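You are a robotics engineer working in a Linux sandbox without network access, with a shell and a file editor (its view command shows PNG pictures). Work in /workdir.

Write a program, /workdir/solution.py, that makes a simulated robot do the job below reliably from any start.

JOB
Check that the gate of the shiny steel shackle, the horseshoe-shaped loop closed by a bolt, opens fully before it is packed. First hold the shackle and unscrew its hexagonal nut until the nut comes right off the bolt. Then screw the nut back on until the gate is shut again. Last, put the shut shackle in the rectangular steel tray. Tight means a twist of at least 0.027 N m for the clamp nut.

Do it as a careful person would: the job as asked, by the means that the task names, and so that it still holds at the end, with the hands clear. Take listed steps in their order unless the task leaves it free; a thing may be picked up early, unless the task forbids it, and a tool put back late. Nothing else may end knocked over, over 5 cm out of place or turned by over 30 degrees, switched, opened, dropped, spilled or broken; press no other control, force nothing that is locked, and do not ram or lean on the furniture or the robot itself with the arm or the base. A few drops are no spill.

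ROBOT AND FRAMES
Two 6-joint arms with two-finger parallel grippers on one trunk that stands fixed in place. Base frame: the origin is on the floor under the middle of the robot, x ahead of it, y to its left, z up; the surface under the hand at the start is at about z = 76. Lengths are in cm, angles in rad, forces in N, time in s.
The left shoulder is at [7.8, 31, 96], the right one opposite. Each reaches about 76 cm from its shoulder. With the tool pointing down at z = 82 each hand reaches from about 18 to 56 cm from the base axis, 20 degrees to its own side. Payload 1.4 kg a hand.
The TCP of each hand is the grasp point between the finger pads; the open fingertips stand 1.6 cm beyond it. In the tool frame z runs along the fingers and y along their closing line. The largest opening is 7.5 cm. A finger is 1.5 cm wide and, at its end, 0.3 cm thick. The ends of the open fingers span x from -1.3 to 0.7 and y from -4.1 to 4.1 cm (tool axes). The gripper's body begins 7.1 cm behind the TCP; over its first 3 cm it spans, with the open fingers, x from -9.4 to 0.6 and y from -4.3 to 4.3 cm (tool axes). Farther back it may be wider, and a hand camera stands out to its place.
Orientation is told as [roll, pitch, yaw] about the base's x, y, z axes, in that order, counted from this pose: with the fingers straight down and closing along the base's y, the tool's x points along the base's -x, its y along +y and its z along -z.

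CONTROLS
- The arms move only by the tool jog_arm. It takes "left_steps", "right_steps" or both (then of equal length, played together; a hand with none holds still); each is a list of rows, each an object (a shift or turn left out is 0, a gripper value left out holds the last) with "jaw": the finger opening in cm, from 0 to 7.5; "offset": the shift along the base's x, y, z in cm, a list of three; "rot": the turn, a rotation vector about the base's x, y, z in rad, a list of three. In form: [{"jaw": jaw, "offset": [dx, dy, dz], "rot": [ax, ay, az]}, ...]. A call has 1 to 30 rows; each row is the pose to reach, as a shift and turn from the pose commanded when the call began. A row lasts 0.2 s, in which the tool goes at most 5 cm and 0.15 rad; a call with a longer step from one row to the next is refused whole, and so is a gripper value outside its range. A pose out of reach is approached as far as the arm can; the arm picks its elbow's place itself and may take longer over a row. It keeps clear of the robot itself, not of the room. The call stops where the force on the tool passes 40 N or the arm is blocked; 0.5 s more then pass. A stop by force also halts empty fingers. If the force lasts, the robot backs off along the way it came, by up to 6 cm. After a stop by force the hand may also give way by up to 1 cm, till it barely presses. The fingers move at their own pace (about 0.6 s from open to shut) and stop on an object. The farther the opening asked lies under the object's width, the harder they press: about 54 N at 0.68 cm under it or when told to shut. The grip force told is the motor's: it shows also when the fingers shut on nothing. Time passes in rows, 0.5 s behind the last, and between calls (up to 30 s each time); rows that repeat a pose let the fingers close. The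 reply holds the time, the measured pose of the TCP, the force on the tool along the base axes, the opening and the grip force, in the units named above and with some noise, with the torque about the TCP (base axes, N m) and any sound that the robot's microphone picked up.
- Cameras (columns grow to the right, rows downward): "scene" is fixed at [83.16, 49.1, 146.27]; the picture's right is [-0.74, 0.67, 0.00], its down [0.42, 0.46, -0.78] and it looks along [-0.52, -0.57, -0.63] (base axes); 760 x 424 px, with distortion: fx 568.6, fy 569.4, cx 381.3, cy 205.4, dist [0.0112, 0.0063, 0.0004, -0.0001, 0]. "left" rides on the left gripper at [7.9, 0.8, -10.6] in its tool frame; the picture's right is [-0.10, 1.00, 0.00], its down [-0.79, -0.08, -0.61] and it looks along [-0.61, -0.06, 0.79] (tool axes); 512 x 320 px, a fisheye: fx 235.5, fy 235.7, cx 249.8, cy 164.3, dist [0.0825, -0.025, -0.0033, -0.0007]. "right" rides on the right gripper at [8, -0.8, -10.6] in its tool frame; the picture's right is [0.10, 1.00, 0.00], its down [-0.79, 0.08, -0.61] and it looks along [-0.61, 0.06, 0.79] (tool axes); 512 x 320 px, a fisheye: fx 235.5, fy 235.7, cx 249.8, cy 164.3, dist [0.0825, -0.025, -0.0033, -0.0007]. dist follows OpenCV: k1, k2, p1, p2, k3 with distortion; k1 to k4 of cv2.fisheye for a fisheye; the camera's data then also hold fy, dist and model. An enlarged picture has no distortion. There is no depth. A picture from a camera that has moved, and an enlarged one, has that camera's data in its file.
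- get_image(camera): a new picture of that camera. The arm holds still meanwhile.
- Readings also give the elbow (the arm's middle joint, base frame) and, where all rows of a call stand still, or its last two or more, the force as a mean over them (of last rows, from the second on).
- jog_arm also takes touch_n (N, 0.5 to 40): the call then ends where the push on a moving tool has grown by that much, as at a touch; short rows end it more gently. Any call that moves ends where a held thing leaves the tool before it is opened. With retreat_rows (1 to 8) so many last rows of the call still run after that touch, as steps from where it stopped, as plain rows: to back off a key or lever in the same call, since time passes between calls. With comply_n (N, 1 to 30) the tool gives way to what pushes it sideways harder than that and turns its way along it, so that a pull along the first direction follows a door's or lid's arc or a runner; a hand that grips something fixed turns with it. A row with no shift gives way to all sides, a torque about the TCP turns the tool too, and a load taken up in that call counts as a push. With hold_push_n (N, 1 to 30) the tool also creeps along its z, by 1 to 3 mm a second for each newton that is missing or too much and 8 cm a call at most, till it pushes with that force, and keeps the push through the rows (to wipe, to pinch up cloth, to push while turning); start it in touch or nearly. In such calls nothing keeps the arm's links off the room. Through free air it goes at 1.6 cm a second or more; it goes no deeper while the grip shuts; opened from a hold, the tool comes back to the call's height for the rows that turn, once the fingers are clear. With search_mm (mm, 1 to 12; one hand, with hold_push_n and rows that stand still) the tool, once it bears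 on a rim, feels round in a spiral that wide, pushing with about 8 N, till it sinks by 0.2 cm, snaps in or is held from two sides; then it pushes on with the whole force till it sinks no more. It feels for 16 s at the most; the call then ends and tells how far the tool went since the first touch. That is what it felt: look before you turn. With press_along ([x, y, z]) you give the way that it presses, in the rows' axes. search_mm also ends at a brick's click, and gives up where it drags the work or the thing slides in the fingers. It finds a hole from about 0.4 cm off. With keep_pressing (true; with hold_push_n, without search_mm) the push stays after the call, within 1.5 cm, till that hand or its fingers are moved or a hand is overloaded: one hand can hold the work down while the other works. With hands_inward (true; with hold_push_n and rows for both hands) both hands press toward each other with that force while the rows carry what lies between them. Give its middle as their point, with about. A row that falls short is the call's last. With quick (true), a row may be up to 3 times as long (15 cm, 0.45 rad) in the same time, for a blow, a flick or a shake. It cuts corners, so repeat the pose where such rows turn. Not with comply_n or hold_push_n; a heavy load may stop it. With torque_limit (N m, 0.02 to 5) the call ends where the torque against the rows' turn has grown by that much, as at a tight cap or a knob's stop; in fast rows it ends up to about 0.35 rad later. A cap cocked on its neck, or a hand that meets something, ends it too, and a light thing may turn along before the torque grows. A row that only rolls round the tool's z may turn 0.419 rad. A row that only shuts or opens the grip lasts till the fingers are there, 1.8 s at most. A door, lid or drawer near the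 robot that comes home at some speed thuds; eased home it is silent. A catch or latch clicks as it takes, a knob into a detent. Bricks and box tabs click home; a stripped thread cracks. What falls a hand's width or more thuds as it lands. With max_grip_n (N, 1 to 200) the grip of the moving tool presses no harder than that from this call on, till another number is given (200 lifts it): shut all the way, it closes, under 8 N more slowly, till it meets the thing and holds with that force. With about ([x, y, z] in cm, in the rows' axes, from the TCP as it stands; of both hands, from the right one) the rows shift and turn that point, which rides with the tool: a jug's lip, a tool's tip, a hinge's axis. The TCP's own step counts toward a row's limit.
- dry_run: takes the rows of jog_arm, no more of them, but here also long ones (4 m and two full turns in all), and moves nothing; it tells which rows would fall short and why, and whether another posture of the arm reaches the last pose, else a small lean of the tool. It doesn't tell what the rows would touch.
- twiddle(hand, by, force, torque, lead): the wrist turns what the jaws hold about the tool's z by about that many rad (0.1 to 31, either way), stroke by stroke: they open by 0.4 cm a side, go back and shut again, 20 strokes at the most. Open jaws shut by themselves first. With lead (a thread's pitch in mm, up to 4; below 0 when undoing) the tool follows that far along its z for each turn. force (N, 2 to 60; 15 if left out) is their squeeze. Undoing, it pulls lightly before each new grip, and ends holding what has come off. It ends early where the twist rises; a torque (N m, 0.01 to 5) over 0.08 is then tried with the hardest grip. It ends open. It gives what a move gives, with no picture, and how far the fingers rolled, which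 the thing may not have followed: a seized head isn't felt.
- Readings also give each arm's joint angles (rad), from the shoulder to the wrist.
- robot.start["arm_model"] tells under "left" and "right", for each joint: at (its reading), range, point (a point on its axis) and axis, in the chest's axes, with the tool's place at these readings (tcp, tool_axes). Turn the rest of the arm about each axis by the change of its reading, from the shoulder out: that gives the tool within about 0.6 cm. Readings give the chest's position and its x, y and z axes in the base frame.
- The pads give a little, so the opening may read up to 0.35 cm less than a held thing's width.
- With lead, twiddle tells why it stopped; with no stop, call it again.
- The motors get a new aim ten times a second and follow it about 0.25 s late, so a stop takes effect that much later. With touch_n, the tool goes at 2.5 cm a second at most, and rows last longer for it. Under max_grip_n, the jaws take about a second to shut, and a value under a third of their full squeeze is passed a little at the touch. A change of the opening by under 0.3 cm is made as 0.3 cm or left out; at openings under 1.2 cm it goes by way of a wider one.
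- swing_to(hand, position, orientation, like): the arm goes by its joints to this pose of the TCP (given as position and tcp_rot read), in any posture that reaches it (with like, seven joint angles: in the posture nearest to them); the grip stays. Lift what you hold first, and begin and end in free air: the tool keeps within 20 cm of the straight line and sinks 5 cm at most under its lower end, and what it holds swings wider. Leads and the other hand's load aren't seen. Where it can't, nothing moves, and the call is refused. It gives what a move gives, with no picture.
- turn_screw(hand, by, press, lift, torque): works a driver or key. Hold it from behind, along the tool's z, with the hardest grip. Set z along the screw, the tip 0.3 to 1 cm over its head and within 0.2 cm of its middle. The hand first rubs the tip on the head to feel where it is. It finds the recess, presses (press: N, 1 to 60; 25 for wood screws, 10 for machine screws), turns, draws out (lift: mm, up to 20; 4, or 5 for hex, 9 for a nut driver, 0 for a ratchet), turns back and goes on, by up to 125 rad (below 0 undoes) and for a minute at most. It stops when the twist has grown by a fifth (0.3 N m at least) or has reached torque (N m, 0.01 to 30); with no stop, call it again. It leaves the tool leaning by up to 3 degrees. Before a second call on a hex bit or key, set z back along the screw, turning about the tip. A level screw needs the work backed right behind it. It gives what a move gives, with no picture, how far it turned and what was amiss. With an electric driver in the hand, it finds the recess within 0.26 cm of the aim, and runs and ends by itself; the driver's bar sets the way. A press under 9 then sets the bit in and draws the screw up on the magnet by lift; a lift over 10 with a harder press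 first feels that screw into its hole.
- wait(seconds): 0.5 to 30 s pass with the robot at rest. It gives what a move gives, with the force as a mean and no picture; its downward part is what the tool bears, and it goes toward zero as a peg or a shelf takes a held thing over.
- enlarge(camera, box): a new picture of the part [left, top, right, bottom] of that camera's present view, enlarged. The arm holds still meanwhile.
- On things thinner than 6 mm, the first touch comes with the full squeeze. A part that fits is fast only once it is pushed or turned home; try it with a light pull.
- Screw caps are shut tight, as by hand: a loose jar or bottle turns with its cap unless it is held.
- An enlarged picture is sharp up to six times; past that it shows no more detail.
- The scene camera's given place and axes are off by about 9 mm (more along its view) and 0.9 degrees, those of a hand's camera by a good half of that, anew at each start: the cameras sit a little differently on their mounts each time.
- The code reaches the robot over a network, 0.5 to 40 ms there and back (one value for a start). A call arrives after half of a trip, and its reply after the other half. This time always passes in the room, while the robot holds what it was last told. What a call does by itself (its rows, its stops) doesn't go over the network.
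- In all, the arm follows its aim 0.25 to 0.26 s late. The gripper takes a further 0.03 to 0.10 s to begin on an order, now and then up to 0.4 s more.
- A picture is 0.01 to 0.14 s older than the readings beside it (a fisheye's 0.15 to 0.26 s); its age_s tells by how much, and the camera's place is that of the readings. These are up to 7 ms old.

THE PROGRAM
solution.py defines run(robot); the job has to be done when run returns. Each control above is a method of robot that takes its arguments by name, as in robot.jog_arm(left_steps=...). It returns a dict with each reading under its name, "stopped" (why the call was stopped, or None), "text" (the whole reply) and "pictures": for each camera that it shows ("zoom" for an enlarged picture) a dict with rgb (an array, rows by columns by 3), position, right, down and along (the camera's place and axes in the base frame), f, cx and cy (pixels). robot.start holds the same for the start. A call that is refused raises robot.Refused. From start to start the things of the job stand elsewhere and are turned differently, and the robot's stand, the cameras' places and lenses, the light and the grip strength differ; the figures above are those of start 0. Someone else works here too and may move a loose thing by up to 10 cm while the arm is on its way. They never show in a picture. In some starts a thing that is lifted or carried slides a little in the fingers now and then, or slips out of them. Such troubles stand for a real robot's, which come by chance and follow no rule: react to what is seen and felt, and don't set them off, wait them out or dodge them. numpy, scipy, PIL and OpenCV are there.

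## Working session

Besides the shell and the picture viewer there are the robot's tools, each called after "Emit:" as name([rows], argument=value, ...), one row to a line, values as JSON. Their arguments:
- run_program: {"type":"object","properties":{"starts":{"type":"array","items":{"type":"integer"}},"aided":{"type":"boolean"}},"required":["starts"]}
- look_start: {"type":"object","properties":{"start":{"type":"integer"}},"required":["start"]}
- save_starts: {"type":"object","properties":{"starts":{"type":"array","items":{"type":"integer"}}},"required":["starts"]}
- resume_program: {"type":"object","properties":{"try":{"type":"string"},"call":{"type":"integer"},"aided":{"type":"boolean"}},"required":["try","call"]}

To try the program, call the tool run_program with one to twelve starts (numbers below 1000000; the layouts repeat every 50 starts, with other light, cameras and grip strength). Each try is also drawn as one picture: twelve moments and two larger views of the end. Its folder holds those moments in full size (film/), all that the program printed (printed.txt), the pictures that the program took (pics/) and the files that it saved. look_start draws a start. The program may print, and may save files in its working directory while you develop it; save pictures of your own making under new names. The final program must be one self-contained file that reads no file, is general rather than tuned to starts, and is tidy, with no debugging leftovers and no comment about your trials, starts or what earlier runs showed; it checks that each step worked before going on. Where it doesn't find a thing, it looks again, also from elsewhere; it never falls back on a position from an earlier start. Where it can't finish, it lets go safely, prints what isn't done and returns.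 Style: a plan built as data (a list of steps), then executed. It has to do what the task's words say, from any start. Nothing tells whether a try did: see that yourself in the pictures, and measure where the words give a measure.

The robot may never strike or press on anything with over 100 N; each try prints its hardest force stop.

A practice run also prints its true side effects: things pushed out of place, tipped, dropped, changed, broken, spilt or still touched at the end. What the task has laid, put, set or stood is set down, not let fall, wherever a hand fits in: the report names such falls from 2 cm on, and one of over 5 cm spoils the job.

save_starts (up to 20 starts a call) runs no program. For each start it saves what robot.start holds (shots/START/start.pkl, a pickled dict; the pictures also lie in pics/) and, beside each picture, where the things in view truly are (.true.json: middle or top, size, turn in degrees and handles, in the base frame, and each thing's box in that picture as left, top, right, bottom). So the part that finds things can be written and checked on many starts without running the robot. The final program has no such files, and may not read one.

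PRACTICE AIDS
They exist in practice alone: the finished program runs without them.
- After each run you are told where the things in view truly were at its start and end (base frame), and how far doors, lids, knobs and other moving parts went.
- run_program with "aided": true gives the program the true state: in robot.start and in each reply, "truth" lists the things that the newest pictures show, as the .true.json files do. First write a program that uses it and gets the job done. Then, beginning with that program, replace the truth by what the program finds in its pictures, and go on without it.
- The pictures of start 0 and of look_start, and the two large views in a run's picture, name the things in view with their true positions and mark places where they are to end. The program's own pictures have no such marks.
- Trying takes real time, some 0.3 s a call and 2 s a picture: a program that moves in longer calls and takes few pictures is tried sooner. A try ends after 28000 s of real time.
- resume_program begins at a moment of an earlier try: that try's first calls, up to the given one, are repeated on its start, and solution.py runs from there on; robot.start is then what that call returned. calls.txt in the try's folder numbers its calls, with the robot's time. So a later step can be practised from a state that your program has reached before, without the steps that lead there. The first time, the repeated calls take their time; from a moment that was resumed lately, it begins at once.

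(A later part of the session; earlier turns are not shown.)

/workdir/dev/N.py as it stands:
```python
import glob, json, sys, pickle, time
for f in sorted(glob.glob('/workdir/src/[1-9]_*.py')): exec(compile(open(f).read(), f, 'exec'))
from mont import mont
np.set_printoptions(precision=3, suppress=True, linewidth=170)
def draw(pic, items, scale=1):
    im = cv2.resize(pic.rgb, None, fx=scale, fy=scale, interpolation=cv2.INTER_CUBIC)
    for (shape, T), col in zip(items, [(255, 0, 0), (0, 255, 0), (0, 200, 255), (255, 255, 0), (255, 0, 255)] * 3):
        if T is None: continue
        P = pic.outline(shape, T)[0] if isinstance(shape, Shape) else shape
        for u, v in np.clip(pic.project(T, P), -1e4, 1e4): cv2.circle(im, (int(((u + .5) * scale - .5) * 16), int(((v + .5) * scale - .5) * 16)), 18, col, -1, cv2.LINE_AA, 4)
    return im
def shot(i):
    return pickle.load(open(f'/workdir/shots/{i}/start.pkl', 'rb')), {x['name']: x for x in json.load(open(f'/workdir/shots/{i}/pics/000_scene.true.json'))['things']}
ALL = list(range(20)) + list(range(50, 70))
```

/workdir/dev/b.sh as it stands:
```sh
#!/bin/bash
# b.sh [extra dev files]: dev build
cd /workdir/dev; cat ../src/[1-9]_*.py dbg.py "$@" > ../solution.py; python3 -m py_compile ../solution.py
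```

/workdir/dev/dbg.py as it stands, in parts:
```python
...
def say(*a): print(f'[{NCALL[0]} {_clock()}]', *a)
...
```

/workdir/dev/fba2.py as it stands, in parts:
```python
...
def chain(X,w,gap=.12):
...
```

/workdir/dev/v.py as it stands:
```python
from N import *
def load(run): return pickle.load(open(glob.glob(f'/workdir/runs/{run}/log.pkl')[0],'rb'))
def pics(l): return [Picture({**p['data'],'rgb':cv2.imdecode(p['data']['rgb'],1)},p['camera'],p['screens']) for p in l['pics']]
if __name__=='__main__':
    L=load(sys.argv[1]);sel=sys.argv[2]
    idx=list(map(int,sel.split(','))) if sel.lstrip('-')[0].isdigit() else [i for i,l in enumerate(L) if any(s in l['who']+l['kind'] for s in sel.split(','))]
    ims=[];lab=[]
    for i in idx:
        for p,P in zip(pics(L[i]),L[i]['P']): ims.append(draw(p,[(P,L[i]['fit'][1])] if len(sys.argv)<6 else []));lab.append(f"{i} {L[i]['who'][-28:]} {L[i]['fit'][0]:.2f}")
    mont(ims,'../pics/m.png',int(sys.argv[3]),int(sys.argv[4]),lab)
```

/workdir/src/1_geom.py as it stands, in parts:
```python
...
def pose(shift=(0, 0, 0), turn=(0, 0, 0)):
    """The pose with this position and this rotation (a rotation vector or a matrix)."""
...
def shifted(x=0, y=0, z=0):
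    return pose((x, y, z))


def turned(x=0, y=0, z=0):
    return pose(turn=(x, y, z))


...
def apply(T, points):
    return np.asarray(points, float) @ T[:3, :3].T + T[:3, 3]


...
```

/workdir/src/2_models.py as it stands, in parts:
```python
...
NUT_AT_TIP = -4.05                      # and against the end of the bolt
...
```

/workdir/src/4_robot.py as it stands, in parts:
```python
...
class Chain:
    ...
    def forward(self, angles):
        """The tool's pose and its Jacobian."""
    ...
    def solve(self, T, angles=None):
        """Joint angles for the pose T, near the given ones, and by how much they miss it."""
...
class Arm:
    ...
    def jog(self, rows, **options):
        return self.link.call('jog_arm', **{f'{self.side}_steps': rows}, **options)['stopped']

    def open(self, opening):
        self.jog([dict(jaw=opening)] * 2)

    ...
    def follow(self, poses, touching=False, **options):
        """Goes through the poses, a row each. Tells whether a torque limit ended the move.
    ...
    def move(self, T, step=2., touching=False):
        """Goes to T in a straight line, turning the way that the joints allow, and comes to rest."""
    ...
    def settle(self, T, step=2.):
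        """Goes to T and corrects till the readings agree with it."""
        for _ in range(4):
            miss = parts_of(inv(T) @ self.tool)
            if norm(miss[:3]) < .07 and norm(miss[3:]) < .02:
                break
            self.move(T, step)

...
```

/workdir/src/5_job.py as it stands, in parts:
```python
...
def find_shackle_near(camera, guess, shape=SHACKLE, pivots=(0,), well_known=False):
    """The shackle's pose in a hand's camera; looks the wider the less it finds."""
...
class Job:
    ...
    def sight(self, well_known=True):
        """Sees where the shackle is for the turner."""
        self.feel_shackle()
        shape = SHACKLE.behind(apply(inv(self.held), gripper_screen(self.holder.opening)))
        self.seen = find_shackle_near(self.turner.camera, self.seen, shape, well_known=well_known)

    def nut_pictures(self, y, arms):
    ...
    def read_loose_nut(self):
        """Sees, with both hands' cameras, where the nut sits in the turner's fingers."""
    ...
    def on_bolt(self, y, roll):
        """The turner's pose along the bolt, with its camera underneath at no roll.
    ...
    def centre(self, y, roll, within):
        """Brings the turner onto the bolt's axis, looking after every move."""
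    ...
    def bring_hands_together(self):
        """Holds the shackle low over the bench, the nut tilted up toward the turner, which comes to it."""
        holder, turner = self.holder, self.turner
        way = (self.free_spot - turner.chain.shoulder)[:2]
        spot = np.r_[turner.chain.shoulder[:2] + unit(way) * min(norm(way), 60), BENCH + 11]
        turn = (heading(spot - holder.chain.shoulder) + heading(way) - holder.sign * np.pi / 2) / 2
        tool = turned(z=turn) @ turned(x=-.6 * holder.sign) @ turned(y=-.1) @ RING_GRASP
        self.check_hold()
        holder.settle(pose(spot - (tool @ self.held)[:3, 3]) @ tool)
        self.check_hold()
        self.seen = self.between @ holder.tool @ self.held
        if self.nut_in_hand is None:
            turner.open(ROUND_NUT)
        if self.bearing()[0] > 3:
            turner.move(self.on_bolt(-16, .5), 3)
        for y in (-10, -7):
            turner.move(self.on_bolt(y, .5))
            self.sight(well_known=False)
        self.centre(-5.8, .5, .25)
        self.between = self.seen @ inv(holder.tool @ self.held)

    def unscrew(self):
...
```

Emit:
run_program(starts=[1])

```text
start 1: the program ran to its end; ended at 478 s after 471 calls; force stops 0; side effects: gate clamp is still touched; gate clamp/cap is still touched; picture: runs/020_start1/film.png
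truly, at the start (base frame, cm): gate clamp middle [57.1, 9.6, 77.4], turned 0.0 degrees; steel tray middle [41.8, -7.4, 78.0], turned -66.0 degrees; clamp nut middle [53.8, 7.5, 77.6], turned 0.0 degrees; rusty plate middle [46.9, -37.3, 76.1], turned -135.0 degrees; scrap plate middle [53.3, -30.9, 76.1], turned -135.0 degrees; angle iron middle [59.4, -25.3, 77.7], turned 126.0 degrees; stone chip middle [63.0, -23.3, 76.8], turned -104.0 degrees; stone chip middle [64.6, -19.9, 76.7], turned -78.0 degrees
truly, at the end (base frame, cm): gate clamp middle [54.9, 6.7, 86.9], turned -35.0 degrees; steel tray middle [41.8, -7.4, 78.0], turned -66.0 degrees; clamp nut middle [49.1, 5.2, 88.1], turned -43.0 degrees; stone chip middle [87.2, 7.1, 76.3], turned 24.0 degrees; angle iron middle [59.4, -25.3, 77.7], turned 126.0 degrees; sheet offcut middle [88.7, 10.6, 76.1], turned -135.0 degrees; stone chip middle [89.7, 6.2, 76.4], turned -77.0 degrees; scrap plate middle [53.3, -30.9, 76.1], turned -135.0 degrees; stone chip middle [92.9, 9.3, 76.6], turned -46.0 degrees; pliers middle [91.2, -16.3, 76.6], turned 158.0 degrees; rusty plate middle [46.9, -37.3, 76.1], turned -135.0 degrees; stone chip middle [68.4, -34.3, 76.4], turned -121.0 degrees
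truly, parts that move: pliers handle turns from 0 (shut) to 32 (open) degrees: 0 at the start, 0 to 0 on the way, 0 at the end
002]
[407 434.4]      bearing [ 0.159 -4.339 -0.7  ]
[412 437.4]   #107 start_thread/centre/sight 50 0.80 d [-0.091 -0.014  0.01  -0.001 -0.     0.006]
[412 437.4]      bearing [ 0.099 -4.308 -0.698]
[417 440.5]   #108 start_thread/centre/sight 50 0.77 d [ 0.239 -0.064 -0.048 -0.001  0.    -0.006]
[417 440.5]      bearing [ 0.247 -4.269 -0.703]
[422 443.5]   #109 start_thread/centre/sight 50 0.79 d [ 0.057 -0.003  0.027  0.     0.001 -0.001]
[422 443.5]      bearing [ 0.098 -4.297 -0.699]
[424 446.2]   #110 start_thread/sight 50 0.78 d [-0.067  0.583  0.054  0.015 -0.007  0.008]
[424 446.2]      bearing [ 0.252 -4.058 -0.693]
[430 451.4]   #111 start_thread/read_loose_nut/check_hold 50 0.77 d [-0.     0.001 -0.006  0.    -0.001 -0.   ]
[430 451.4]   HELD [-0.025 -0.002 -0.006  0.    -0.035  0.005] 5.6 52.5
[431 451.4]   #112 start_thread/read_loose_nut/sight 50 0.79 d [-0.111  0.235  0.099  0.003 -0.005 -0.001]
[431 451.4]      bearing [ 0.216 -4.933 -0.697]
[433 451.4]   #113 NUT 0.68 [ 0.223 -4.932 -0.017 -0.012  1.331 -0.036]
[433 451.4]   INHAND [-0.046  0.003  0.695]
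[438 455.6]   #114 start_thread/centre/sight 50 0.79 d [-0.163  0.01  -0.087 -0.001 -0.001  0.004]
[438 455.6]      bearing [ 0.148 -4.344 -0.701]
[443 458.6]   #115 start_thread/centre/sight 50 0.79 d [ 0.138 -0.093 -0.021  0.     0.002 -0.002]
[443 458.6]      bearing [ 0.122 -4.298 -0.7  ]
[445 459.5]   #116 start_thread/centre/sight 50 0.79 d [ 0.129 -0.008  0.039 -0.001 -0.    -0.002]
[445 459.5]      bearing [ 0.122 -4.307 -0.701]
[450 462.7]   #117 start_thread/centre/sight 50 0.78 d [ 0.043 -0.011  0.095  0.002 -0.001  0.001]
[450 462.7]      bearing [ 0.183 -4.286 -0.7  ]
[454 465.0]   #118 start_thread/centre/sight 50 0.78 d [-0.201 -0.012 -0.043 -0.001 -0.     0.001]
[454 465.0]      bearing [ 0.169 -4.284 -0.701]
[459 468.0]   #119 start_thread/centre/sight 50 0.79 d [ 0.085 -0.045 -0.004  0.001  0.001  0.001]
[459 468.0]      bearing [ 0.13  -4.285 -0.702]
[464 471.1]   #120 start_thread/centre/sight 50 0.79 d [ 0.103 -0.019 -0.079 -0.002  0.002 -0.005]
[464 471.1]      bearing [ 0.15  -4.325 -0.703]
[468 473.4]   #121 start_thread/centre/sight 50 0.79 d [ 0.005 -0.019 -0.021 -0.     0.    -0.   ]
[468 473.4]      bearing [ 0.046 -4.334 -0.701]
[470 476.1]   #122 start_thread/sight 50 0.78 d [-0.187  0.638  0.093  0.017 -0.008  0.01 ]
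[470 476.1]      bearing [ 0.316 -4.06  -0.698]
Could not start the nut on the thread again: the nut does not take the thread.
real 572 cpu 22
```

```bash
cd /workdir; grep -v 'sight\|bearing' runs/020_start1/printed.txt | cut -c1-150 | head -90; grep -B1 -A1 'start_thread/sight' runs/020_start1/printed.txt | cut -c1-120
```

```text
[0 0.0] STEP find the tray
[1 0.0]   #0 TRAY 0.68 [41.951 -6.774 76.691  0.019 -0.005  1.975]
Done: find the tray.
[1 0.0] STEP find the shackle
[3 0.0]   #1 find_shackle/look_round/spot_shackle 50 0.78 d [ 0.713 -1.351  1.16   0.003  0.005  0.127]
[3 0.0]   #2 find_shackle/look_round/spot_shackle 50 0.73 d [ 0.719  1.354 -1.166  0.004 -0.004 -0.127]
Done: find the shackle.
[3 0.0] STEP find how the hand cameras sit
[8 6.7]   MOUNT 0.76 [-0.213 -0.343  0.638 -0.003  0.003 -0.003]
[13 11.9]   MOUNT 0.79 [ 0.219  0.071 -1.029 -0.002 -0.004 -0.011]
Done: find how the hand cameras sit.
[13 11.9] STEP take hold of the shackle
[19 20.4]   #3 take_hold 110 0.74 d [-0.266 -0.993 -0.78  -0.047  0.083  0.062]
[24 25.4]   #4 take_hold 110 0.77 d [ 0.404  0.052  0.325  0.006 -0.003  0.009]
[27 28.7]   #5 take_hold 50 0.76 d [ 0.125 -0.163  0.097 -0.    -0.001 -0.004]
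[32 32.3]   #6 take_hold 50 0.78 d [ 0.164  0.036  0.061 -0.001  0.001  0.007]
[37 35.6]   #7 take_hold 50 0.76 d [ 0.036 -0.046  0.063  0.001  0.    -0.004]
[39 36.5]   #8 take_hold 50 0.78 d [-0.028 -0.017 -0.016 -0.001 -0.001 -0.001]
[42 40.5]   #9 take_hold/check_hold 50 0.76 d [-0.019  0.021 -0.01   0.    -0.002  0.01 ]
[42 40.5]   HELD [-0.022 -0.007  0.002 -0.001 -0.005  0.005] 5.6 52.8
Done: take hold of the shackle.
[42 40.5] STEP bring the free hand to the nut
[43 40.5]   #10 bring_hands_together/check_hold 50 0.76 d [-0.001 -0.     0.    -0.     0.    -0.   ]
[43 40.5]   HELD [-0.023 -0.007  0.001 -0.001 -0.005  0.005] 5.6 52.8
[48 48.9]   #11 bring_hands_together/check_hold 50 0.74 d [-0.001  0.002  0.002  0.001  0.001  0.   ]
[48 48.9]   HELD [-0.024 -0.004 -0.    -0.    -0.004  0.005] 5.6 52.8
Done: bring the free hand to the nut.
[57 63.8] STEP unscrew the nut
[71 75.1]   #18 NUT 0.43 [ 0.001 -2.61  -0.004  0.     0.004  0.001]
[73 83.1] TURNED False -2.685 1.56 5.6
[84 95.7]   #21 NUT 0.47 [ 0.004 -2.683  0.     0.001 -0.007  0.001]
[86 103.5] TURNED False -2.758 1.56 5.6
[104 120.5]   #25 NUT 0.51 [ 0.002 -2.763 -0.003  0.     1.035  0.001]
[106 128.3] TURNED False -2.838 1.56 5.6
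[116 140.0]   #28 NUT 0.52 [ 0.006 -2.833  0.002 -0.     1.021  0.001]
[118 147.8] TURNED False -2.909 1.56 5.6
[136 164.8]   #32 NUT 0.52 [ 0.005 -2.892 -0.001 -0.     1.011  0.001]
[138 172.9] TURNED False -2.967 1.56 5.6
[151 187.0]   #35 NUT 0.46 [ 0.005 -2.956 -0.001  0.001  0.08   0.001]
[153 195.0] TURNED False -3.031 1.56 5.6
[170 211.2]   #39 NUT 0.46 [ 0.004 -3.026 -0.001  0.     0.074  0.001]
[172 219.0] TURNED False -3.101 1.56 5.6
[183 231.6]   #42 NUT 0.43 [-0.002 -3.131 -0.007  0.001  0.057  0.001]
[185 239.7] TURNED False -3.205 1.56 5.6
[195 251.1]   #45 NUT 0.47 [ 0.003 -3.182 -0.003  0.001  0.043  0.001]
[197 259.0] TURNED False -3.257 1.56 5.6
[205 269.8]   #47 NUT 0.49 [ 0.002 -3.265 -0.004  0.001  0.035  0.001]
[207 277.9] TURNED False -3.34 1.56 5.6
[217 289.6]   #50 NUT 0.49 [ 0.003 -3.357 -0.001  0.001  0.008  0.001]
[219 297.7] TURNED False -3.432 1.56 5.6
[221 300.6] PULL False
[228 310.7]   #52 NUT 0.50 [ 0.002 -3.434 -0.003  0.001 -0.016  0.001]
[230 318.6] TURNED False -3.508 1.56 5.6
[231 320.1] PULL True
Done: unscrew the nut.
[231 320.1] STEP take the nut right off the bolt
[234 323.6]   #53 take_nut_off/read_loose_nut/check_hold 50 0.77 d [ 0.002  0.    -0.136  0.    -0.025 -0.   ]
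[234 323.6]   HELD [-0.024 -0.005 -0.007 -0.    -0.029  0.005] 5.6 52.2
[237 323.6]   #55 NUT 0.69 [-0.046 -6.174  0.063 -0.013  1.302 -0.021]
[237 323.6]   INHAND [-0.027  0.005  0.654]
Done: take the nut right off the bolt.
[237 323.6] STEP start the nut on the thread again
[242 328.0]   #56 start_thread/read_loose_nut/check_hold 50 0.77 d [-0.001  0.    -0.    -0.    -0.     0.   ]
[242 328.0]   HELD [-0.024 -0.004 -0.006 -0.    -0.029  0.005] 5.6 53.6
[245 328.0]   #58 NUT 0.69 [ 0.163 -4.718 -0.186 -0.01   1.311 -0.034]
[245 328.0]   INHAND [-0.042  0.004  0.677]
[271 346.6]   #65 start_thread/read_loose_nut/check_hold 50 0.78 d [ 0.001  0.001 -0.005  0.    -0.001  0.   ]
[271 346.6]   HELD [-0.023 -0.003 -0.007  0.    -0.03   0.005] 5.6 53.1
[274 346.6]   #67 NUT 0.62 [-0.043 -5.575 -0.087 -0.034  1.314 -0.047]
[274 346.6]   INHAND [-0.076  0.012  0.723]
[296 363.6]   #72 start_thread/read_loose_nut/check_hold 50 0.77 d [-0.001 -0.    -0.005  0.    -0.001 -0.   ]
[296 363.6]   HELD [-0.024 -0.003 -0.006  0.001 -0.031  0.005] 5.6 52.5
[299 363.6]   #74 NUT 0.65 [-0.108 -4.938 -0.033 -0.028  1.322 -0.024]
[299 363.6]   INHAND [-0.022  0.007  0.648]
[315 375.8]   #79 start_thread/read_loose_nut/check_hold 50 0.76 d [ 0.     0.    -0.003 -0.    -0.    -0.   ]
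[315 375.8]   HELD [-0.024 -0.003 -0.007  0.001 -0.032  0.005] 5.6 53.0
[318 375.8]   #81 NUT 0.69 [-0.183 -4.794  0.17  -0.012  1.324 -0.026]
[318 375.8]   INHAND [-0.044  0.007  0.677]
[343 394.1]   #87 start_thread/read_loose_nut/check_hold 50 0.76 d [-0.001  0.    -0.003 -0.001 -0.001 -0.   ]
[343 394.1]   HELD [-0.025 -0.004 -0.006 -0.    -0.032  0.005] 5.6 52.9
[346 394.1]   #89 NUT 0.68 [ 0.011 -4.823 -0.152 -0.015  1.329 -0.032]
[346 394.1]   INHAND [-0.055  0.005  0.703]
[360 405.4]   #93 start_thread/read_loose_nut/check_hold 50 0.77 d [ 0.     0.001 -0.004  0.001 -0.001  0.   ]
[360 405.4]   HELD [-0.025 -0.002 -0.006  0.    -0.033  0.005] 5.6 52.2
[363 405.4]   #95 NUT 0.52 [-0.03  -4.814  0.133 -0.001  1.312 -0.033]
[363 405.4]   INHAND [-0.079  0.007  0.733]
[391 425.9]   #101 start_thread/read_loose_nut/check_hold 50 0.78 d [ 0.    -0.    -0.006 -0.    -0.001  0.   ]
[391 425.9]   HELD [-0.024 -0.003 -0.006  0.    -0.034  0.005] 5.6 52.9
[394 425.9]   #103 NUT 0.68 [ 0.013 -4.758 -0.315 -0.015  1.322 -0.031]
[394 425.9]   INHAND [-0.051  0.009  0.694]
[266 341.1]      bearing [ 0.068 -4.352 -0.701]
[268 343.8]   #64 start_thread/sight 50 0.78 d [-0.062  0.857  0.249  0.027 -0.011  0.008]
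[268 343.8]      bearing [ 0.327 -4.1   -0.695]
--
[289 357.1]      bearing [ 0.008 -4.275 -0.7  ]
[291 359.6]   #71 start_thread/sight 50 0.77 d [ 0.025  0.637  0.026  0.02  -0.008  0.001]
[291 359.6]      bearing [ 0.037 -4.038 -0.698]
--
[307 368.3]      bearing [ 0.079 -4.315 -0.702]
[309 371.0]   #78 start_thread/sight 50 0.77 d [ 0.077  0.815  0.089  0.025 -0.011  0.006]
[309 371.0]      bearing [ 0.242 -4.097 -0.699]
--
[335 386.5]      bearing [ 0.088 -4.299 -0.697]
[337 389.2]   #86 start_thread/sight 50 0.79 d [-0.053  0.628  0.058  0.018 -0.009  0.011]
[337 389.2]      bearing [ 0.462 -4.066 -0.692]
--
[355 400.1]      bearing [ 0.069 -4.3   -0.699]
[357 402.8]   #92 start_thread/sight 50 0.76 d [-0.004  0.792  0.147  0.025 -0.007  0.01 ]
[357 402.8]      bearing [ 0.112 -4.061 -0.692]
--
[383 418.4]      bearing [ 0.074 -4.378 -0.696]
[385 421.1]   #100 start_thread/sight 50 0.76 d [-0.048  0.673  0.256  0.021 -0.013  0.008]
[385 421.1]      bearing [ 0.056 -4.029 -0.693]
--
[422 443.5]      bearing [ 0.098 -4.297 -0.699]
[424 446.2]   #110 start_thread/sight 50 0.78 d [-0.067  0.583  0.054  0.015 -0.007  0.008]
[424 446.2]      bearing [ 0.252 -4.058 -0.693]
--
[468 473.4]      bearing [ 0.046 -4.334 -0.701]
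[470 476.1]   #122 start_thread/sight 50 0.78 d [-0.187  0.638  0.093  0.017 -0.008  0.01 ]
[470 476.1]      bearing [ 0.316 -4.06  -0.698]
```

```bash
cd /workdir/dev; python3 v.py 020_start1 58,103,71,100,52,3 4 440
```

```text
(no output)
```

View /workdir/pics/m.png

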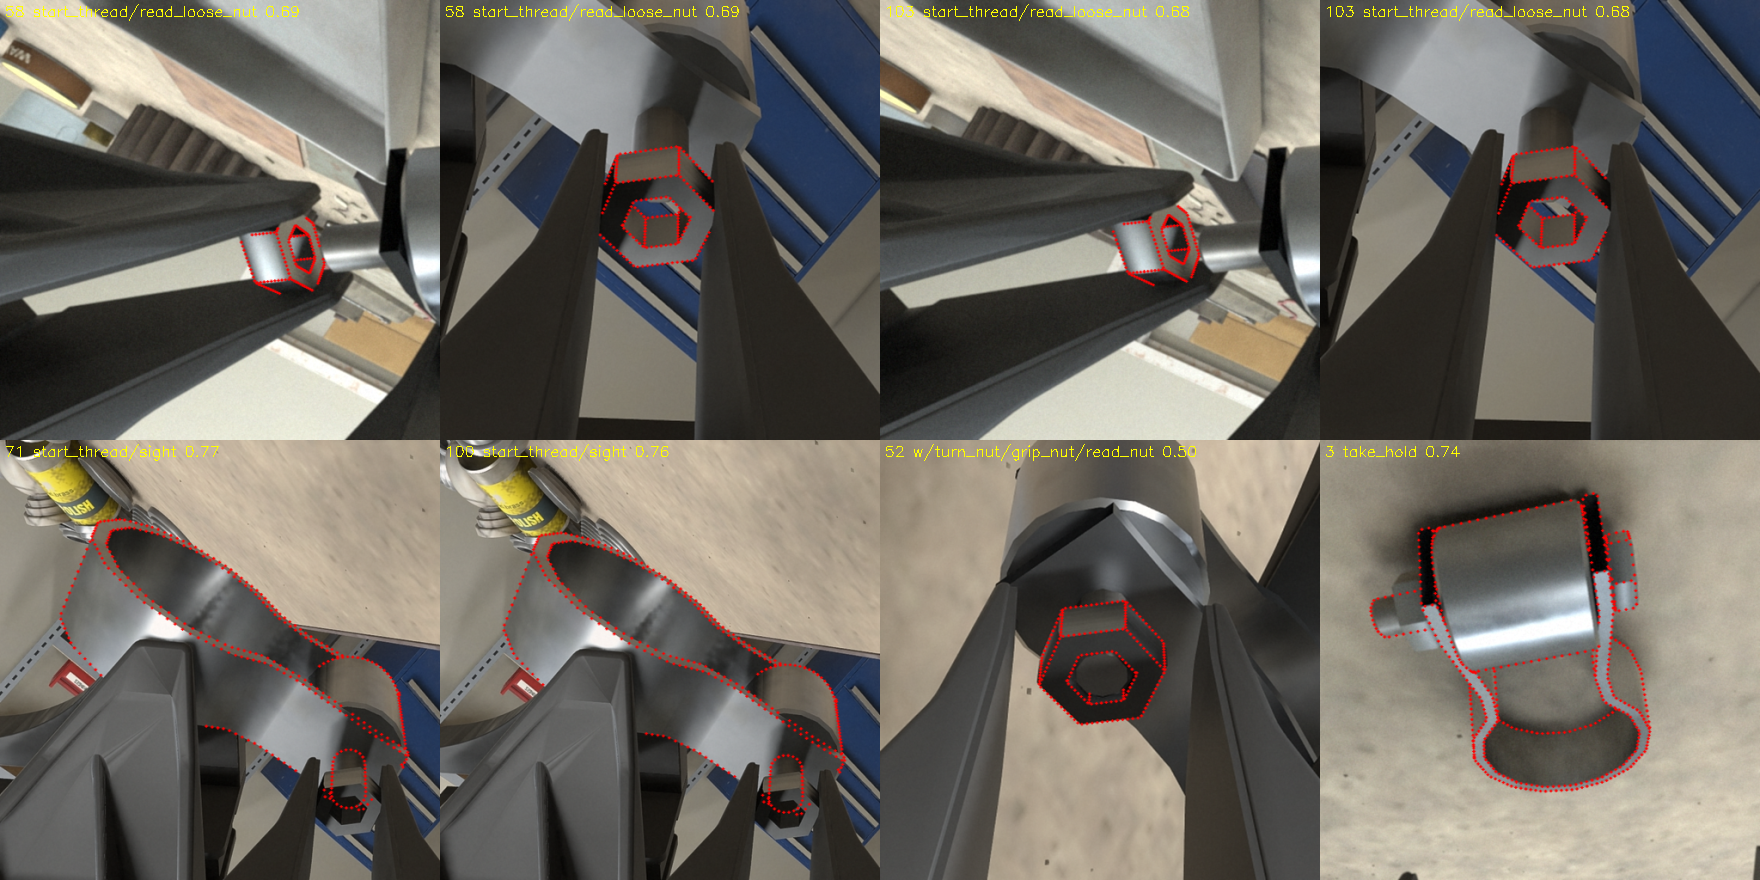

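```bash
cd /workdir/dev; cat > x1.py <<'E'
RESUME = ('020_start1', 237)
def exp(self):
    roll = self.showing_roll; t = self.turner
    t.settle(self.on_bolt(NUT_AT_TIP - .7, roll), .6); self.read_loose_nut()
    def where():
        S = self.seen; self.sight(); p = apply(inv(self.seen) @ t.tool, self.nut_in_hand); self.seen = S; return p
    def gap(): return (self.holder.tool - t.tool)[:3, 3] @ self.seen[:3, 1]
    for mode in ['spiral', 'builtin', 'roll', 'spiral', 'builtin', 'roll', 'spiral', 'spiral2', 'spiral2', 'spiral2']:
        self.centre(NUT_AT_TIP - .4, roll, .2); p0 = apply(inv(self.seen) @ t.tool, self.nut_in_hand); g0 = gap()
        if mode.startswith('spiral'):
            y = NUT_AT_TIP + (.25 if mode == 'spiral' else .5); k = np.arange(1, 61); r = .35 * np.sqrt(k / 60); a = 2 * np.pi * r / .07
            P = [self.on_bolt(y, roll) @ shifted(ri * np.cos(ai), ri * np.sin(ai)) for ri, ai in zip(r, a)]
            t.move(self.on_bolt(y, roll), .15, touching=True); gs = [g0 - gap()]
            for i in range(0, 60, 15): t.follow(P[i:i + 15], True); gs.append(g0 - gap())
            t.move(self.on_bolt(-3.2, roll), .15, touching=True); gs.append(g0 - gap())
        elif mode == 'roll':
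            y = NUT_AT_TIP + .4
            t.move(self.on_bolt(y, roll), .15, touching=True); gs = [g0 - gap()]
            for i in range(2): t.follow([self.on_bolt(y, roll + .2 * np.sin(k * 2 * np.pi / 15)) for k in range(1, 31)], True); gs.append(g0 - gap())
            t.move(self.on_bolt(-3.2, roll), .15, touching=True); gs.append(g0 - gap())
        else:
            t.jog([dict(offset=[0, 0, 0])] * 3, hold_push_n=4, search_mm=5); t.command = t.angles + t.sag; gs = [g0 - gap()]
        say('RES', mode, p0, where(), p0[1] + np.array(gs))
        t.move(self.on_bolt(NUT_AT_TIP - 1.6, roll), .4, touching=True)
    self.read_loose_nut()
    raise SystemExit
PLAN = [s._replace(action=exp) if s.gives == 'nut on' else s for s in PLAN]
E
./b.sh x1.py
```

```text
(no output)
```

Emit:
resume_program(try="020_start1", call=237)

```text
start 1: the program ran to its end; ended at 374 s after 36 calls; force stops 0; side effects: gate clamp is still touched; gate clamp/cap is still touched; picture: runs/021_start1/film.png
truly, at the start (base frame, cm): gate clamp middle [57.1, 9.6, 77.4], turned 0.0 degrees; steel tray middle [41.8, -7.4, 78.0], turned -66.0 degrees; clamp nut middle [53.8, 7.5, 77.6], turned 0.0 degrees; rusty plate middle [46.9, -37.3, 76.1], turned -135.0 degrees; scrap plate middle [53.3, -30.9, 76.1], turned -135.0 degrees; angle iron middle [59.4, -25.3, 77.7], turned 126.0 degrees; stone chip middle [63.0, -23.3, 76.8], turned -104.0 degrees; stone chip middle [64.6, -19.9, 76.7], turned -78.0 degrees
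truly, at the end (base frame, cm): gate clamp middle [57.0, 9.1, 86.4], turned -34.0 degrees; steel tray middle [41.8, -7.4, 78.0], turned -66.0 degrees; clamp nut middle [52.5, 8.6, 86.8], turned -43.0 degrees; stone chip middle [87.2, 7.1, 76.3], turned 24.0 degrees; sheet offcut middle [88.7, 10.6, 76.1], turned -135.0 degrees; stone chip middle [89.7, 6.2, 76.4], turned -77.0 degrees; angle iron middle [59.4, -25.3, 77.7], turned 126.0 degrees; stone chip middle [92.9, 9.3, 76.6], turned -46.0 degrees; scrap plate middle [53.3, -30.9, 76.1], turned -135.0 degrees; pliers middle [91.2, -16.3, 76.6], turned 158.0 degrees
[243 328.6]   #0 read_loose_nut/check_hold 50 0.78 d [ 0.001 -0.    -0.002 -0.    -0.    -0.   ]
[243 328.6]   HELD [-0.022 -0.005 -0.007 -0.    -0.029  0.005] 5.6 52.6
[244 328.6]   #1 read_loose_nut/sight 50 0.79 d [-0.196  0.063  0.116  0.003 -0.002  0.003]
[244 328.6]      bearing [ 0.352 -4.763 -0.695]
[246 328.6]   #2 NUT 0.74 [ 0.207 -4.722 -0.255 -0.01   1.312 -0.04 ]
[246 328.6]   INHAND [-0.052  0.004  0.695]
[251 332.2]   #3 centre/sight 50 0.80 d [-0.022  0.014 -0.092 -0.     0.002 -0.001]
[251 332.2]      bearing [ 0.085 -4.467 -0.698]
[258 350.0]   #4 sight 50 0.79 d [-0.011  0.685  0.154  0.02  -0.01   0.012]
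[258 350.0]      bearing [ 0.434 -4.072 -0.691]
[258 350.0] RES spiral [ 0.05  -4.467  0.069] [-0.128 -4.072 -0.415] [-4.076 -4.081 -4.101 -4.072 -4.095 -3.907]
[264 355.4]   #5 centre/sight 50 0.80 d [ 0.102  0.622  0.192  0.019 -0.007  0.008]
[264 355.4]      bearing [ 0.179 -5.028 -0.694]
[269 358.8]   #6 centre/sight 50 0.79 d [ 0.038 -0.051  0.013  0.001 -0.004 -0.001]
[269 358.8]      bearing [ 0.138 -4.341 -0.703]
[270 372.8]    >> ['the right tool went since the first touch: [1.51, 1.43, -1.01]']
[271 372.8]   #7 sight 50 0.24 d [ 0.161  0.583 -1.104 -0.101  0.024 -0.059]
[272 372.8]   #8 sight 110 0.37 d [-0.293  1.082 -0.421  0.058 -0.018  0.038]
[273 372.8]   #9 sight 170 0.28 d [ 5.385  2.931 -1.582  0.133  0.487 -0.35 ]
Could not start the nut on the thread again: the right camera does not show the shackle where it should be.
real 72 cpu 6
```

```bash
cd /workdir; grep 'RES\|>>\|INHAND\|real\|Could' runs/021_start1/printed.txt | cut -c1-300
```

```text
[246 328.6]   INHAND [-0.052  0.004  0.695]
[258 350.0] RES spiral [ 0.05  -4.467  0.069] [-0.128 -4.072 -0.415] [-4.076 -4.081 -4.101 -4.072 -4.095 -3.907]
[270 372.8]    >> ['the right tool went since the first touch: [1.51, 1.43, -1.01]']
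Could not start the nut on the thread again: the right camera does not show the shackle where it should be.
real 72 cpu 6
```

```bash
cd /workdir/dev; python3 - <<'E'
s=open('/workdir/src/5_job.py').read()
s=s.replace('''        self.seen = find_shackle_near(self.turner.camera, self.seen, shape, well_known=well_known)
''','''        told = self.holder.tool @ self.held
        self.seen = find_shackle_near(self.turner.camera, self.between @ told, shape, well_known=well_known)
        self.between = self.seen @ inv(told)
''')
s=s.replace('''        self.between = self.seen @ inv(holder.tool @ self.held)
''','')
open('/workdir/src/5_job.py','w').write(s)
E
sed -i "s/for mode in \[.*\]:/for mode in ['builtin', 'roll', 'spiral', 'builtin', 'roll', 'spiral2', 'builtin', 'spiral2', 'builtin']:/; s/p0\[1\] + np.array(gs))/p0[1] + np.array(gs), t.reading('contact_force'))/" x1.py; ./b.sh x1.py
```

```text
(no output)
```

Emit:
resume_program(try="020_start1", call=237)

```text
start 1: the program ran to its end; ended at 549 s after 152 calls; force stops 0; side effects: gate clamp is still touched; gate clamp/cap is still touched; picture: runs/022_start1/film.png
truly, at the start (base frame, cm): gate clamp middle [57.1, 9.6, 77.4], turned 0.0 degrees; steel tray middle [41.8, -7.4, 78.0], turned -66.0 degrees; clamp nut middle [53.8, 7.5, 77.6], turned 0.0 degrees; rusty plate middle [46.9, -37.3, 76.1], turned -135.0 degrees; scrap plate middle [53.3, -30.9, 76.1], turned -135.0 degrees; angle iron middle [59.4, -25.3, 77.7], turned 126.0 degrees; stone chip middle [63.0, -23.3, 76.8], turned -104.0 degrees; stone chip middle [64.6, -19.9, 76.7], turned -78.0 degrees
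truly, at the end (base frame, cm): gate clamp middle [58.6, 11.7, 85.2], turned -33.0 degrees; steel tray middle [41.8, -7.4, 78.0], turned -66.0 degrees; clamp nut middle [49.9, 7.3, 85.8], turned -41.0 degrees; stone chip middle [87.2, 7.1, 76.3], turned 24.0 degrees; sheet offcut middle [88.7, 10.6, 76.1], turned -135.0 degrees; stone chip middle [89.7, 6.2, 76.4], turned -77.0 degrees; stone chip middle [92.9, 9.3, 76.6], turned -46.0 degrees; angle iron middle [59.4, -25.3, 77.7], turned 126.0 degrees; scrap plate middle [53.3, -30.9, 76.1], turned -135.0 degrees; dark flat bar middle [101.6, 2.2, 76.2], turned -135.0 degrees; tile chip middle [99.9, -5.7, 76.2], turned -135.0 degrees; rusty plate middle [46.9, -37.3, 76.1], turned -135.0 degrees
36 473.4] RES spiral2 [ 0.011 -4.215  0.132] [ 0.094 -4.062  0.53 ] [-4.01  -4.029 -4.041 -4.019 -4.049 -3.94 ] [-8.3, -8.3, 4.1]
[341 478.5]   #21 centre/sight 50 0.76 d [-0.03  -0.067  0.009 -0.001  0.    -0.006]
[341 478.5]      bearing [ 0.232 -4.531 -0.7  ]
[346 481.6]   #22 centre/sight 50 0.76 d [ 0.144 -0.129  0.149  0.003 -0.001  0.003]
[346 481.6]      bearing [ 0.214 -4.22  -0.697]
[347 493.2]    >> ['the right tool went since the first touch: [1.64, 1.67, -0.48]']
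[348 493.2]   #23 sight 50 0.73 d [-0.288  0.35  -0.323  0.006  0.001  0.008]
[348 493.2]      bearing [ 0.485 -4.028 -0.691]
[348 493.2] RES builtin [-0.132 -4.22  -0.169] [ 0.151 -4.028  0.461] [-3.774] [-8.7, -8.4, 4.2]
[354 500.9]   #24 centre/sight 50 0.78 d [ 0.414 -0.357  0.223 -0.006 -0.001 -0.011]
[354 500.9]      bearing [ 0.348 -4.567 -0.701]
[359 504.0]   #25 centre/sight 50 0.74 d [-0.087  0.029 -0.076 -0.003 -0.001 -0.   ]
[359 504.0]      bearing [ 0.305 -4.355 -0.7  ]
[364 507.2]   #26 centre/sight 50 0.77 d [-0.133 -0.011  0.078  0.    -0.     0.001]
[364 507.2]      bearing [ 0.107 -4.387 -0.702]
[371 525.2]   #27 sight 50 0.73 d [-0.08   0.062 -0.076  0.002 -0.     0.002]
[371 525.2]      bearing [ 0.373 -4.12  -0.693]
[371 525.2] RES spiral2 [ 0.075 -4.387 -0.077] [ 0.035 -4.12  -0.371] [-4.077 -4.086 -4.146 -4.106 -4.098 -4.091] [-5.1, -5.0, 2.7]
[377 531.0]   #28 centre/sight 50 0.76 d [ 0.116 -0.045  0.086 -0.002 -0.    -0.005]
[377 531.0]      bearing [ 0.219 -4.338 -0.703]
[382 534.2]   #29 centre/sight 50 0.76 d [-0.031 -0.032  0.123  0.002  0.001  0.   ]
[382 534.2]      bearing [ 0.11 -4.43 -0.7 ]
[383 545.4]    >> ['the right tool went since the first touch: [1.44, 1.53, -0.51]', 'stopped in row 3 (right hand): it sank and bears again, or is held from two sides; the commanded pose is now the measured one']
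[384 545.4]   #30 sight 50 0.70 d [-0.261  0.354 -0.271  0.012  0.007  0.005]
[384 545.4]      bearing [ 0.632 -4.69  -0.696]
[384 545.4] RES builtin [ 0.023 -4.43  -0.108] [ 0.142 -4.69   0.616] [-4.419] [1.2, 0.4, 0.4]
[386 548.8]   #31 read_loose_nut/check_hold 50 0.80 d [-0.001  0.011 -0.069  0.001 -0.014 -0.001]
[386 548.8]   HELD [-0.026 -0.001 -0.005  0.    -0.043  0.004] 5.6 52.7
[387 548.8]   #32 read_loose_nut/sight 50 0.78 d [ 0.278 -0.399  0.216 -0.011  0.016 -0.007]
[387 548.8]      bearing [ 1.241 -9.146 -0.695]
[389 548.8]   #33 NUT 0.74 [-1.141 -9.109 -0.531 -0.147  1.339 -0.142]
[389 548.8]   INHAND [-0.045  0.008  0.702]
real 250 cpu 5
```

```bash
cd /workdir; grep 'RES\|>>\|INHAND\|real\|Could\|HELD' runs/022_start1/printed.txt | cut -c1-300
```

```text
[243 328.4]   HELD [-0.025 -0.004 -0.006 -0.    -0.029  0.005] 5.6 53.2
[246 328.4]   INHAND [-0.036 -0.007  0.664]
[256 343.7]    >> ['the right tool went since the first touch: [0.88, 0.87, -0.45]', 'stopped in row 3 (right hand): it sank and bears again, or is held from two sides; the commanded pose is now the measured one']
[257 343.7] RES builtin [-0.072 -4.393 -0.031] [ 0.093 -4.573  0.615] [-4.198] [0.0, -0.2, -0.3]
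[276 373.6] RES roll [ 0.029 -4.452  0.004] [ 0.046 -3.615  0.011] [-4.007 -4.069 -3.854 -3.55 ] [-4.7, -4.7, 2.4]
[294 400.4] RES spiral [ 0.132 -4.521  0.01 ] [ 0.236 -4.085  0.25 ] [-4.088 -4.097 -4.047 -4.035 -4.128 -3.876] [-4.4, -4.5, 1.4]
[306 421.0]    >> ['the right tool went since the first touch: [1.79, 1.86, -0.63]']
[307 421.0] RES builtin [ 0.06  -4.405  0.042] [ 0.257 -4.055  0.28 ] [-3.778] [-8.2, -8.4, 4.2]
[323 449.0] RES roll [-0.002 -4.433 -0.145] [-0.005 -4.135 -0.554] [-4.127 -4.156 -4.154 -4.089] [-5.6, -5.2, 3.6]
[336 473.4] RES spiral2 [ 0.011 -4.215  0.132] [ 0.094 -4.062  0.53 ] [-4.01  -4.029 -4.041 -4.019 -4.049 -3.94 ] [-8.3, -8.3, 4.1]
[347 493.2]    >> ['the right tool went since the first touch: [1.64, 1.67, -0.48]']
[348 493.2] RES builtin [-0.132 -4.22  -0.169] [ 0.151 -4.028  0.461] [-3.774] [-8.7, -8.4, 4.2]
[371 525.2] RES spiral2 [ 0.075 -4.387 -0.077] [ 0.035 -4.12  -0.371] [-4.077 -4.086 -4.146 -4.106 -4.098 -4.091] [-5.1, -5.0, 2.7]
[383 545.4]    >> ['the right tool went since the first touch: [1.44, 1.53, -0.51]', 'stopped in row 3 (right hand): it sank and bears again, or is held from two sides; the commanded pose is now the measured one']
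[384 545.4] RES builtin [ 0.023 -4.43  -0.108] [ 0.142 -4.69   0.616] [-4.419] [1.2, 0.4, 0.4]
[386 548.8]   HELD [-0.026 -0.001 -0.005  0.    -0.043  0.004] 5.6 52.7
[389 548.8]   INHAND [-0.045  0.008  0.702]
real 250 cpu 5
```

```bash
cd /workdir/dev; cat > x2.py <<'E'
RESUME = ('020_start1', 237)
def exp(self):
    roll = self.showing_roll; t = self.turner
    t.settle(self.on_bolt(NUT_AT_TIP - .7, roll), .6); self.read_loose_nut(); self.nut_in_hand = np.array([-.045, .005, .695])
    def where():
        self.sight(); return apply(inv(self.seen) @ t.tool, self.nut_in_hand)
    for push in [.3, .6, .3, .6, 1., 1.]:
        self.centre(NUT_AT_TIP - .4, roll, .2); say('RES start', push, apply(inv(self.seen) @ t.tool, self.nut_in_hand))
        aim = self.on_bolt(NUT_AT_TIP + push, roll); t.move(aim, .15, touching=True)
        for i in range(9):
            p = where(); say('RES  ', p)
            if p[1] > -3.9: break
            d = -self.seen[:3, :3] @ (p * [1, 0, 1]); aim = pose(d) @ aim
            t.jog([dict(offset=(d * k).tolist()) for k in (.25, .5, .75, 1, 1)]); t.command = t.chain.solve(pose(d) @ t.chain.forward(t.command)[0], t.command)[0]
        t.move(self.on_bolt(NUT_AT_TIP - 1.8, roll), .4, touching=True)
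    raise SystemExit
PLAN = [s._replace(action=exp) if s.gives == 'nut on' else s for s in PLAN]
E
./b.sh x2.py
```

```text
(no output)
```

Emit:
resume_program(try="020_start1", call=237)

```text
start 1: the program ran to its end; ended at 470 s after 176 calls; force stops 0; side effects: gate clamp is still touched; gate clamp/cap is still touched; picture: runs/023_start1/film.png
truly, at the start (base frame, cm): gate clamp middle [57.1, 9.6, 77.4], turned 0.0 degrees; steel tray middle [41.8, -7.4, 78.0], turned -66.0 degrees; clamp nut middle [53.8, 7.5, 77.6], turned 0.0 degrees; rusty plate middle [46.9, -37.3, 76.1], turned -135.0 degrees; scrap plate middle [53.3, -30.9, 76.1], turned -135.0 degrees; angle iron middle [59.4, -25.3, 77.7], turned 126.0 degrees; stone chip middle [63.0, -23.3, 76.8], turned -104.0 degrees; stone chip middle [64.6, -19.9, 76.7], turned -78.0 degrees
truly, at the end (base frame, cm): gate clamp middle [54.5, 6.5, 86.9], turned -35.0 degrees; steel tray middle [41.8, -7.4, 78.0], turned -66.0 degrees; clamp nut middle [48.5, 4.9, 88.0], turned -43.0 degrees; stone chip middle [87.2, 7.1, 76.3], turned 24.0 degrees; angle iron middle [59.4, -25.3, 77.7], turned 126.0 degrees; sheet offcut middle [88.7, 10.6, 76.1], turned -135.0 degrees; stone chip middle [89.7, 6.2, 76.4], turned -77.0 degrees; scrap plate middle [53.3, -30.9, 76.1], turned -135.0 degrees; stone chip middle [92.9, 9.3, 76.6], turned -46.0 degrees; rusty plate middle [46.9, -37.3, 76.1], turned -135.0 degrees
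ng [ 0.363 -4.065 -0.699]
[370 433.3] RES   [ 0.091 -4.065  0.351]
[372 435.0]   #50 sight 50 0.77 d [ 0.031  0.012  0.009 -0.001 -0.001 -0.001]
[372 435.0]      bearing [ 0.23  -4.058 -0.7  ]
[372 435.0] RES   [ 0.065 -4.058  0.22 ]
[374 436.6]   #51 sight 50 0.76 d [ 0.071 -0.102 -0.033  0.    -0.003  0.002]
[374 436.6]      bearing [ 0.004 -3.495 -0.704]
[374 436.6] RES   [-0.003 -3.495  0.003]
[380 442.0]   #52 centre/sight 50 0.77 d [ 0.054 -0.063  0.118 -0.003 -0.002 -0.004]
[380 442.0]      bearing [ 0.013 -3.498 -0.703]
[385 445.4]   #53 centre/sight 50 0.77 d [ 0.122 -0.245 -0.014 -0.002  0.    -0.004]
[385 445.4]      bearing [ 0.013 -3.501 -0.704]
[390 448.9]   #54 centre/sight 50 0.79 d [-0.026  0.063 -0.031  0.002  0.003  0.   ]
[390 448.9]      bearing [ 0.249 -4.606 -0.698]
[393 450.4]   #55 centre/sight 50 0.80 d [ 0.073 -0.035 -0.037 -0.     0.002 -0.004]
[393 450.4]      bearing [ 0.061 -4.456 -0.7  ]
[393 450.4] RES start 1.0 [-0.058 -4.456  0.02 ]
[395 453.3]   #56 sight 50 0.77 d [-0.163  0.232  0.079  0.001 -0.002  0.009]
[395 453.3]      bearing [ 0.284 -4.081 -0.694]
[395 453.3] RES   [-0.053 -4.081 -0.279]
[397 454.9]   #57 sight 50 0.77 d [-0.047  0.068  0.043  0.001  0.001 -0.001]
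[397 454.9]      bearing [ 0.236 -4.086 -0.693]
[397 454.9] RES   [-0.026 -4.086 -0.234]
[399 456.6]   #58 sight 50 0.77 d [-0.035  0.042 -0.003 -0.    -0.002 -0.001]
[399 456.6]      bearing [ 0.209 -4.104 -0.695]
[399 456.6] RES   [-0.009 -4.104 -0.209]
[401 458.2]   #59 sight 50 0.76 d [-0.041  0.034  0.05   0.001  0.     0.   ]
[401 458.2]      bearing [ 0.101 -4.106 -0.694]
[401 458.2] RES   [ 0.032 -4.106 -0.096]
[403 459.9]   #60 sight 50 0.79 d [-0.004 -0.016 -0.016 -0.    -0.001  0.001]
[403 459.9]      bearing [ 0.169 -4.047 -0.694]
[403 459.9] RES   [ 0.093 -4.047  0.14 ]
[405 461.5]   #61 sight 50 0.78 d [-0.01   0.002 -0.009  0.     0.     0.001]
[405 461.5]      bearing [ 0.174 -4.041 -0.694]
[405 461.5] RES   [ 0.067 -4.041  0.16 ]
[407 463.1]   #62 sight 50 0.80 d [ 0.023 -0.01  -0.01  -0.     0.    -0.   ]
[407 463.1]      bearing [ 0.175 -4.039 -0.694]
[407 463.1] RES   [ 0.064 -4.039  0.163]
[409 464.8]   #63 sight 50 0.78 d [-0.025  0.008  0.009  0.    -0.    -0.   ]
[409 464.8]      bearing [ 0.174 -4.039 -0.694]
[409 464.8] RES   [ 0.057 -4.039  0.164]
[411 466.4]   #64 sight 50 0.78 d [ 0.008  0.001 -0.013  0.     0.001  0.   ]
[411 466.4]      bearing [ 0.165 -4.039 -0.694]
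[411 466.4] RES   [ 0.051 -4.039  0.157]
real 171 cpu 7
```

```bash
cd /workdir; grep 'RES\|>>\|INHAND\|real\|Could\|HELD' runs/023_start1/printed.txt | cut -c1-300
```

```text
[241 327.0]   HELD [-0.024 -0.004 -0.006  0.    -0.029  0.005] 5.6 52.7
[244 327.0]   INHAND [-0.032  0.     0.667]
[249 330.6] RES start 0.3 [ 0.096 -4.448  0.03 ]
[251 332.5] RES   [-0.053 -4.065 -0.329]
[253 334.1] RES   [-0.023 -4.074 -0.199]
[255 335.8] RES   [-0.005 -4.086 -0.072]
[257 337.4] RES   [ 0.015 -4.049  0.14 ]
[259 339.0] RES   [ 0.01  -4.063  0.14 ]
[261 340.6] RES   [ 0.007 -4.054  0.144]
[263 342.3] RES   [ 0.002 -4.059  0.13 ]
[265 343.9] RES   [-0.004 -4.062  0.117]
[267 345.6] RES   [ 0.001 -4.051  0.124]
[272 351.0] RES start 0.6 [ 0.02  -4.457 -0.104]
[274 353.2] RES   [ 0.039 -4.074 -0.068]
[276 354.9] RES   [ 0.033 -4.086 -0.064]
[278 356.5] RES   [ 0.031 -4.085 -0.054]
[280 358.1] RES   [ 0.034 -4.07  -0.036]
[282 359.8] RES   [ 0.025 -4.089 -0.031]
[284 361.4] RES   [-0.051 -4.07   0.005]
[286 363.1] RES   [-0.054 -4.068  0.013]
[288 364.7] RES   [-0.058 -4.066  0.023]
[290 366.4] RES   [-0.047 -4.042  0.045]
[297 373.3] RES start 0.3 [-0.155 -4.307 -0.098]
[299 374.9] RES   [-0.167 -4.059 -0.244]
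[301 376.6] RES   [-0.163 -4.075 -0.242]
[303 378.2] RES   [-0.159 -4.086 -0.237]
[305 379.8] RES   [-0.12  -4.081 -0.173]
[307 381.5] RES   [-0.055 -4.081 -0.104]
[309 383.1] RES   [-0.002 -4.076 -0.044]
[311 384.8] RES   [ 0.013 -4.073 -0.027]
[313 386.4] RES   [ 0.032 -4.041  0.088]
[315 388.1] RES   [ 0.036 -4.038  0.089]
[332 401.1] RES start 0.6 [ 0.069 -4.407  0.042]
[334 403.3] RES   [ 0.133 -4.047  0.439]
[336 405.0] RES   [ 0.134 -4.046  0.436]
[338 406.6] RES   [ 0.133 -4.054  0.427]
[340 408.3] RES   [ 0.115 -4.065  0.378]
[342 409.9] RES   [ 0.08  -4.075  0.26 ]
[344 411.6] RES   [-0.012 -3.767 -0.032]
[360 424.1] RES start 1.0 [ 0.02  -4.35   0.198]
[362 426.8] RES   [ 0.096 -4.046  0.498]
[364 428.4] RES   [ 0.097 -4.045  0.486]
[366 430.0] RES   [ 0.098 -4.054  0.47 ]
[368 431.7] RES   [ 0.094 -4.063  0.393]
[370 433.3] RES   [ 0.091 -4.065  0.351]
[372 435.0] RES   [ 0.065 -4.058  0.22 ]
[374 436.6] RES   [-0.003 -3.495  0.003]
[393 450.4] RES start 1.0 [-0.058 -4.456  0.02 ]
[395 453.3] RES   [-0.053 -4.081 -0.279]
[397 454.9] RES   [-0.026 -4.086 -0.234]
[399 456.6] RES   [-0.009 -4.104 -0.209]
[401 458.2] RES   [ 0.032 -4.106 -0.096]
[403 459.9] RES   [ 0.093 -4.047  0.14 ]
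[405 461.5] RES   [ 0.067 -4.041  0.16 ]
[407 463.1] RES   [ 0.064 -4.039  0.163]
[409 464.8] RES   [ 0.057 -4.039  0.164]
[411 466.4] RES   [ 0.051 -4.039  0.157]
real 171 cpu 7
```

```bash
cd /workdir/dev; cat > x3.py <<'E'
RESUME = ('020_start1', 237)
def exp(self):
    roll = self.showing_roll; t = self.turner
    self.nut_in_hand = np.array([-.045, .005, .695]); n = pose(self.nut_in_hand)
    def where(tag):
        S = self.seen; self.sight(); p = apply(inv(self.on_bolt(0, roll) @ n) @ t.tool, self.nut_in_hand); self.seen = S; say('RES  ', tag, p)
    def at(y, u, tilt): return self.on_bolt(y, roll) @ n @ shifted(u) @ turned(y=-tilt) @ inv(n)
    for roll, sg, push, side in [(-.7, 1, .6, .3), (-.7, -1, .6, .3), (0, 1, .6, .3), (0, -1, .6, .3), (0, 1, .6, .6), (0, -1, .6, .6)]:
        say('RES', roll, sg, push, side)
        self.centre(NUT_AT_TIP - .8, roll, .3)
        t.settle(at(NUT_AT_TIP - .5, .3 * sg, .25 * sg)); self.sight(); t.settle(at(NUT_AT_TIP - .4, .3 * sg, .25 * sg)); where('tilted')
        t.move(at(NUT_AT_TIP + push, .3 * sg, .25 * sg), .15, touching=True); where('touch')
        t.move(at(NUT_AT_TIP + push, -side * sg, .25 * sg), .1, touching=True); where('side')
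        t.follow([at(NUT_AT_TIP + push + .2, -side * sg, a * sg) for a in np.linspace(.25, 0, 14)], True); where('upright')
        t.move(at(NUT_AT_TIP + .9, 0, 0), .1, touching=True); where('relax')
        t.move(self.on_bolt(NUT_AT_TIP - 2.5, roll), .4, touching=True)
    self.read_loose_nut()
    raise SystemExit
PLAN = [s._replace(action=exp) if s.gives == 'nut on' else s for s in PLAN]
E
./b.sh x3.py
```

```text
(no output)
```

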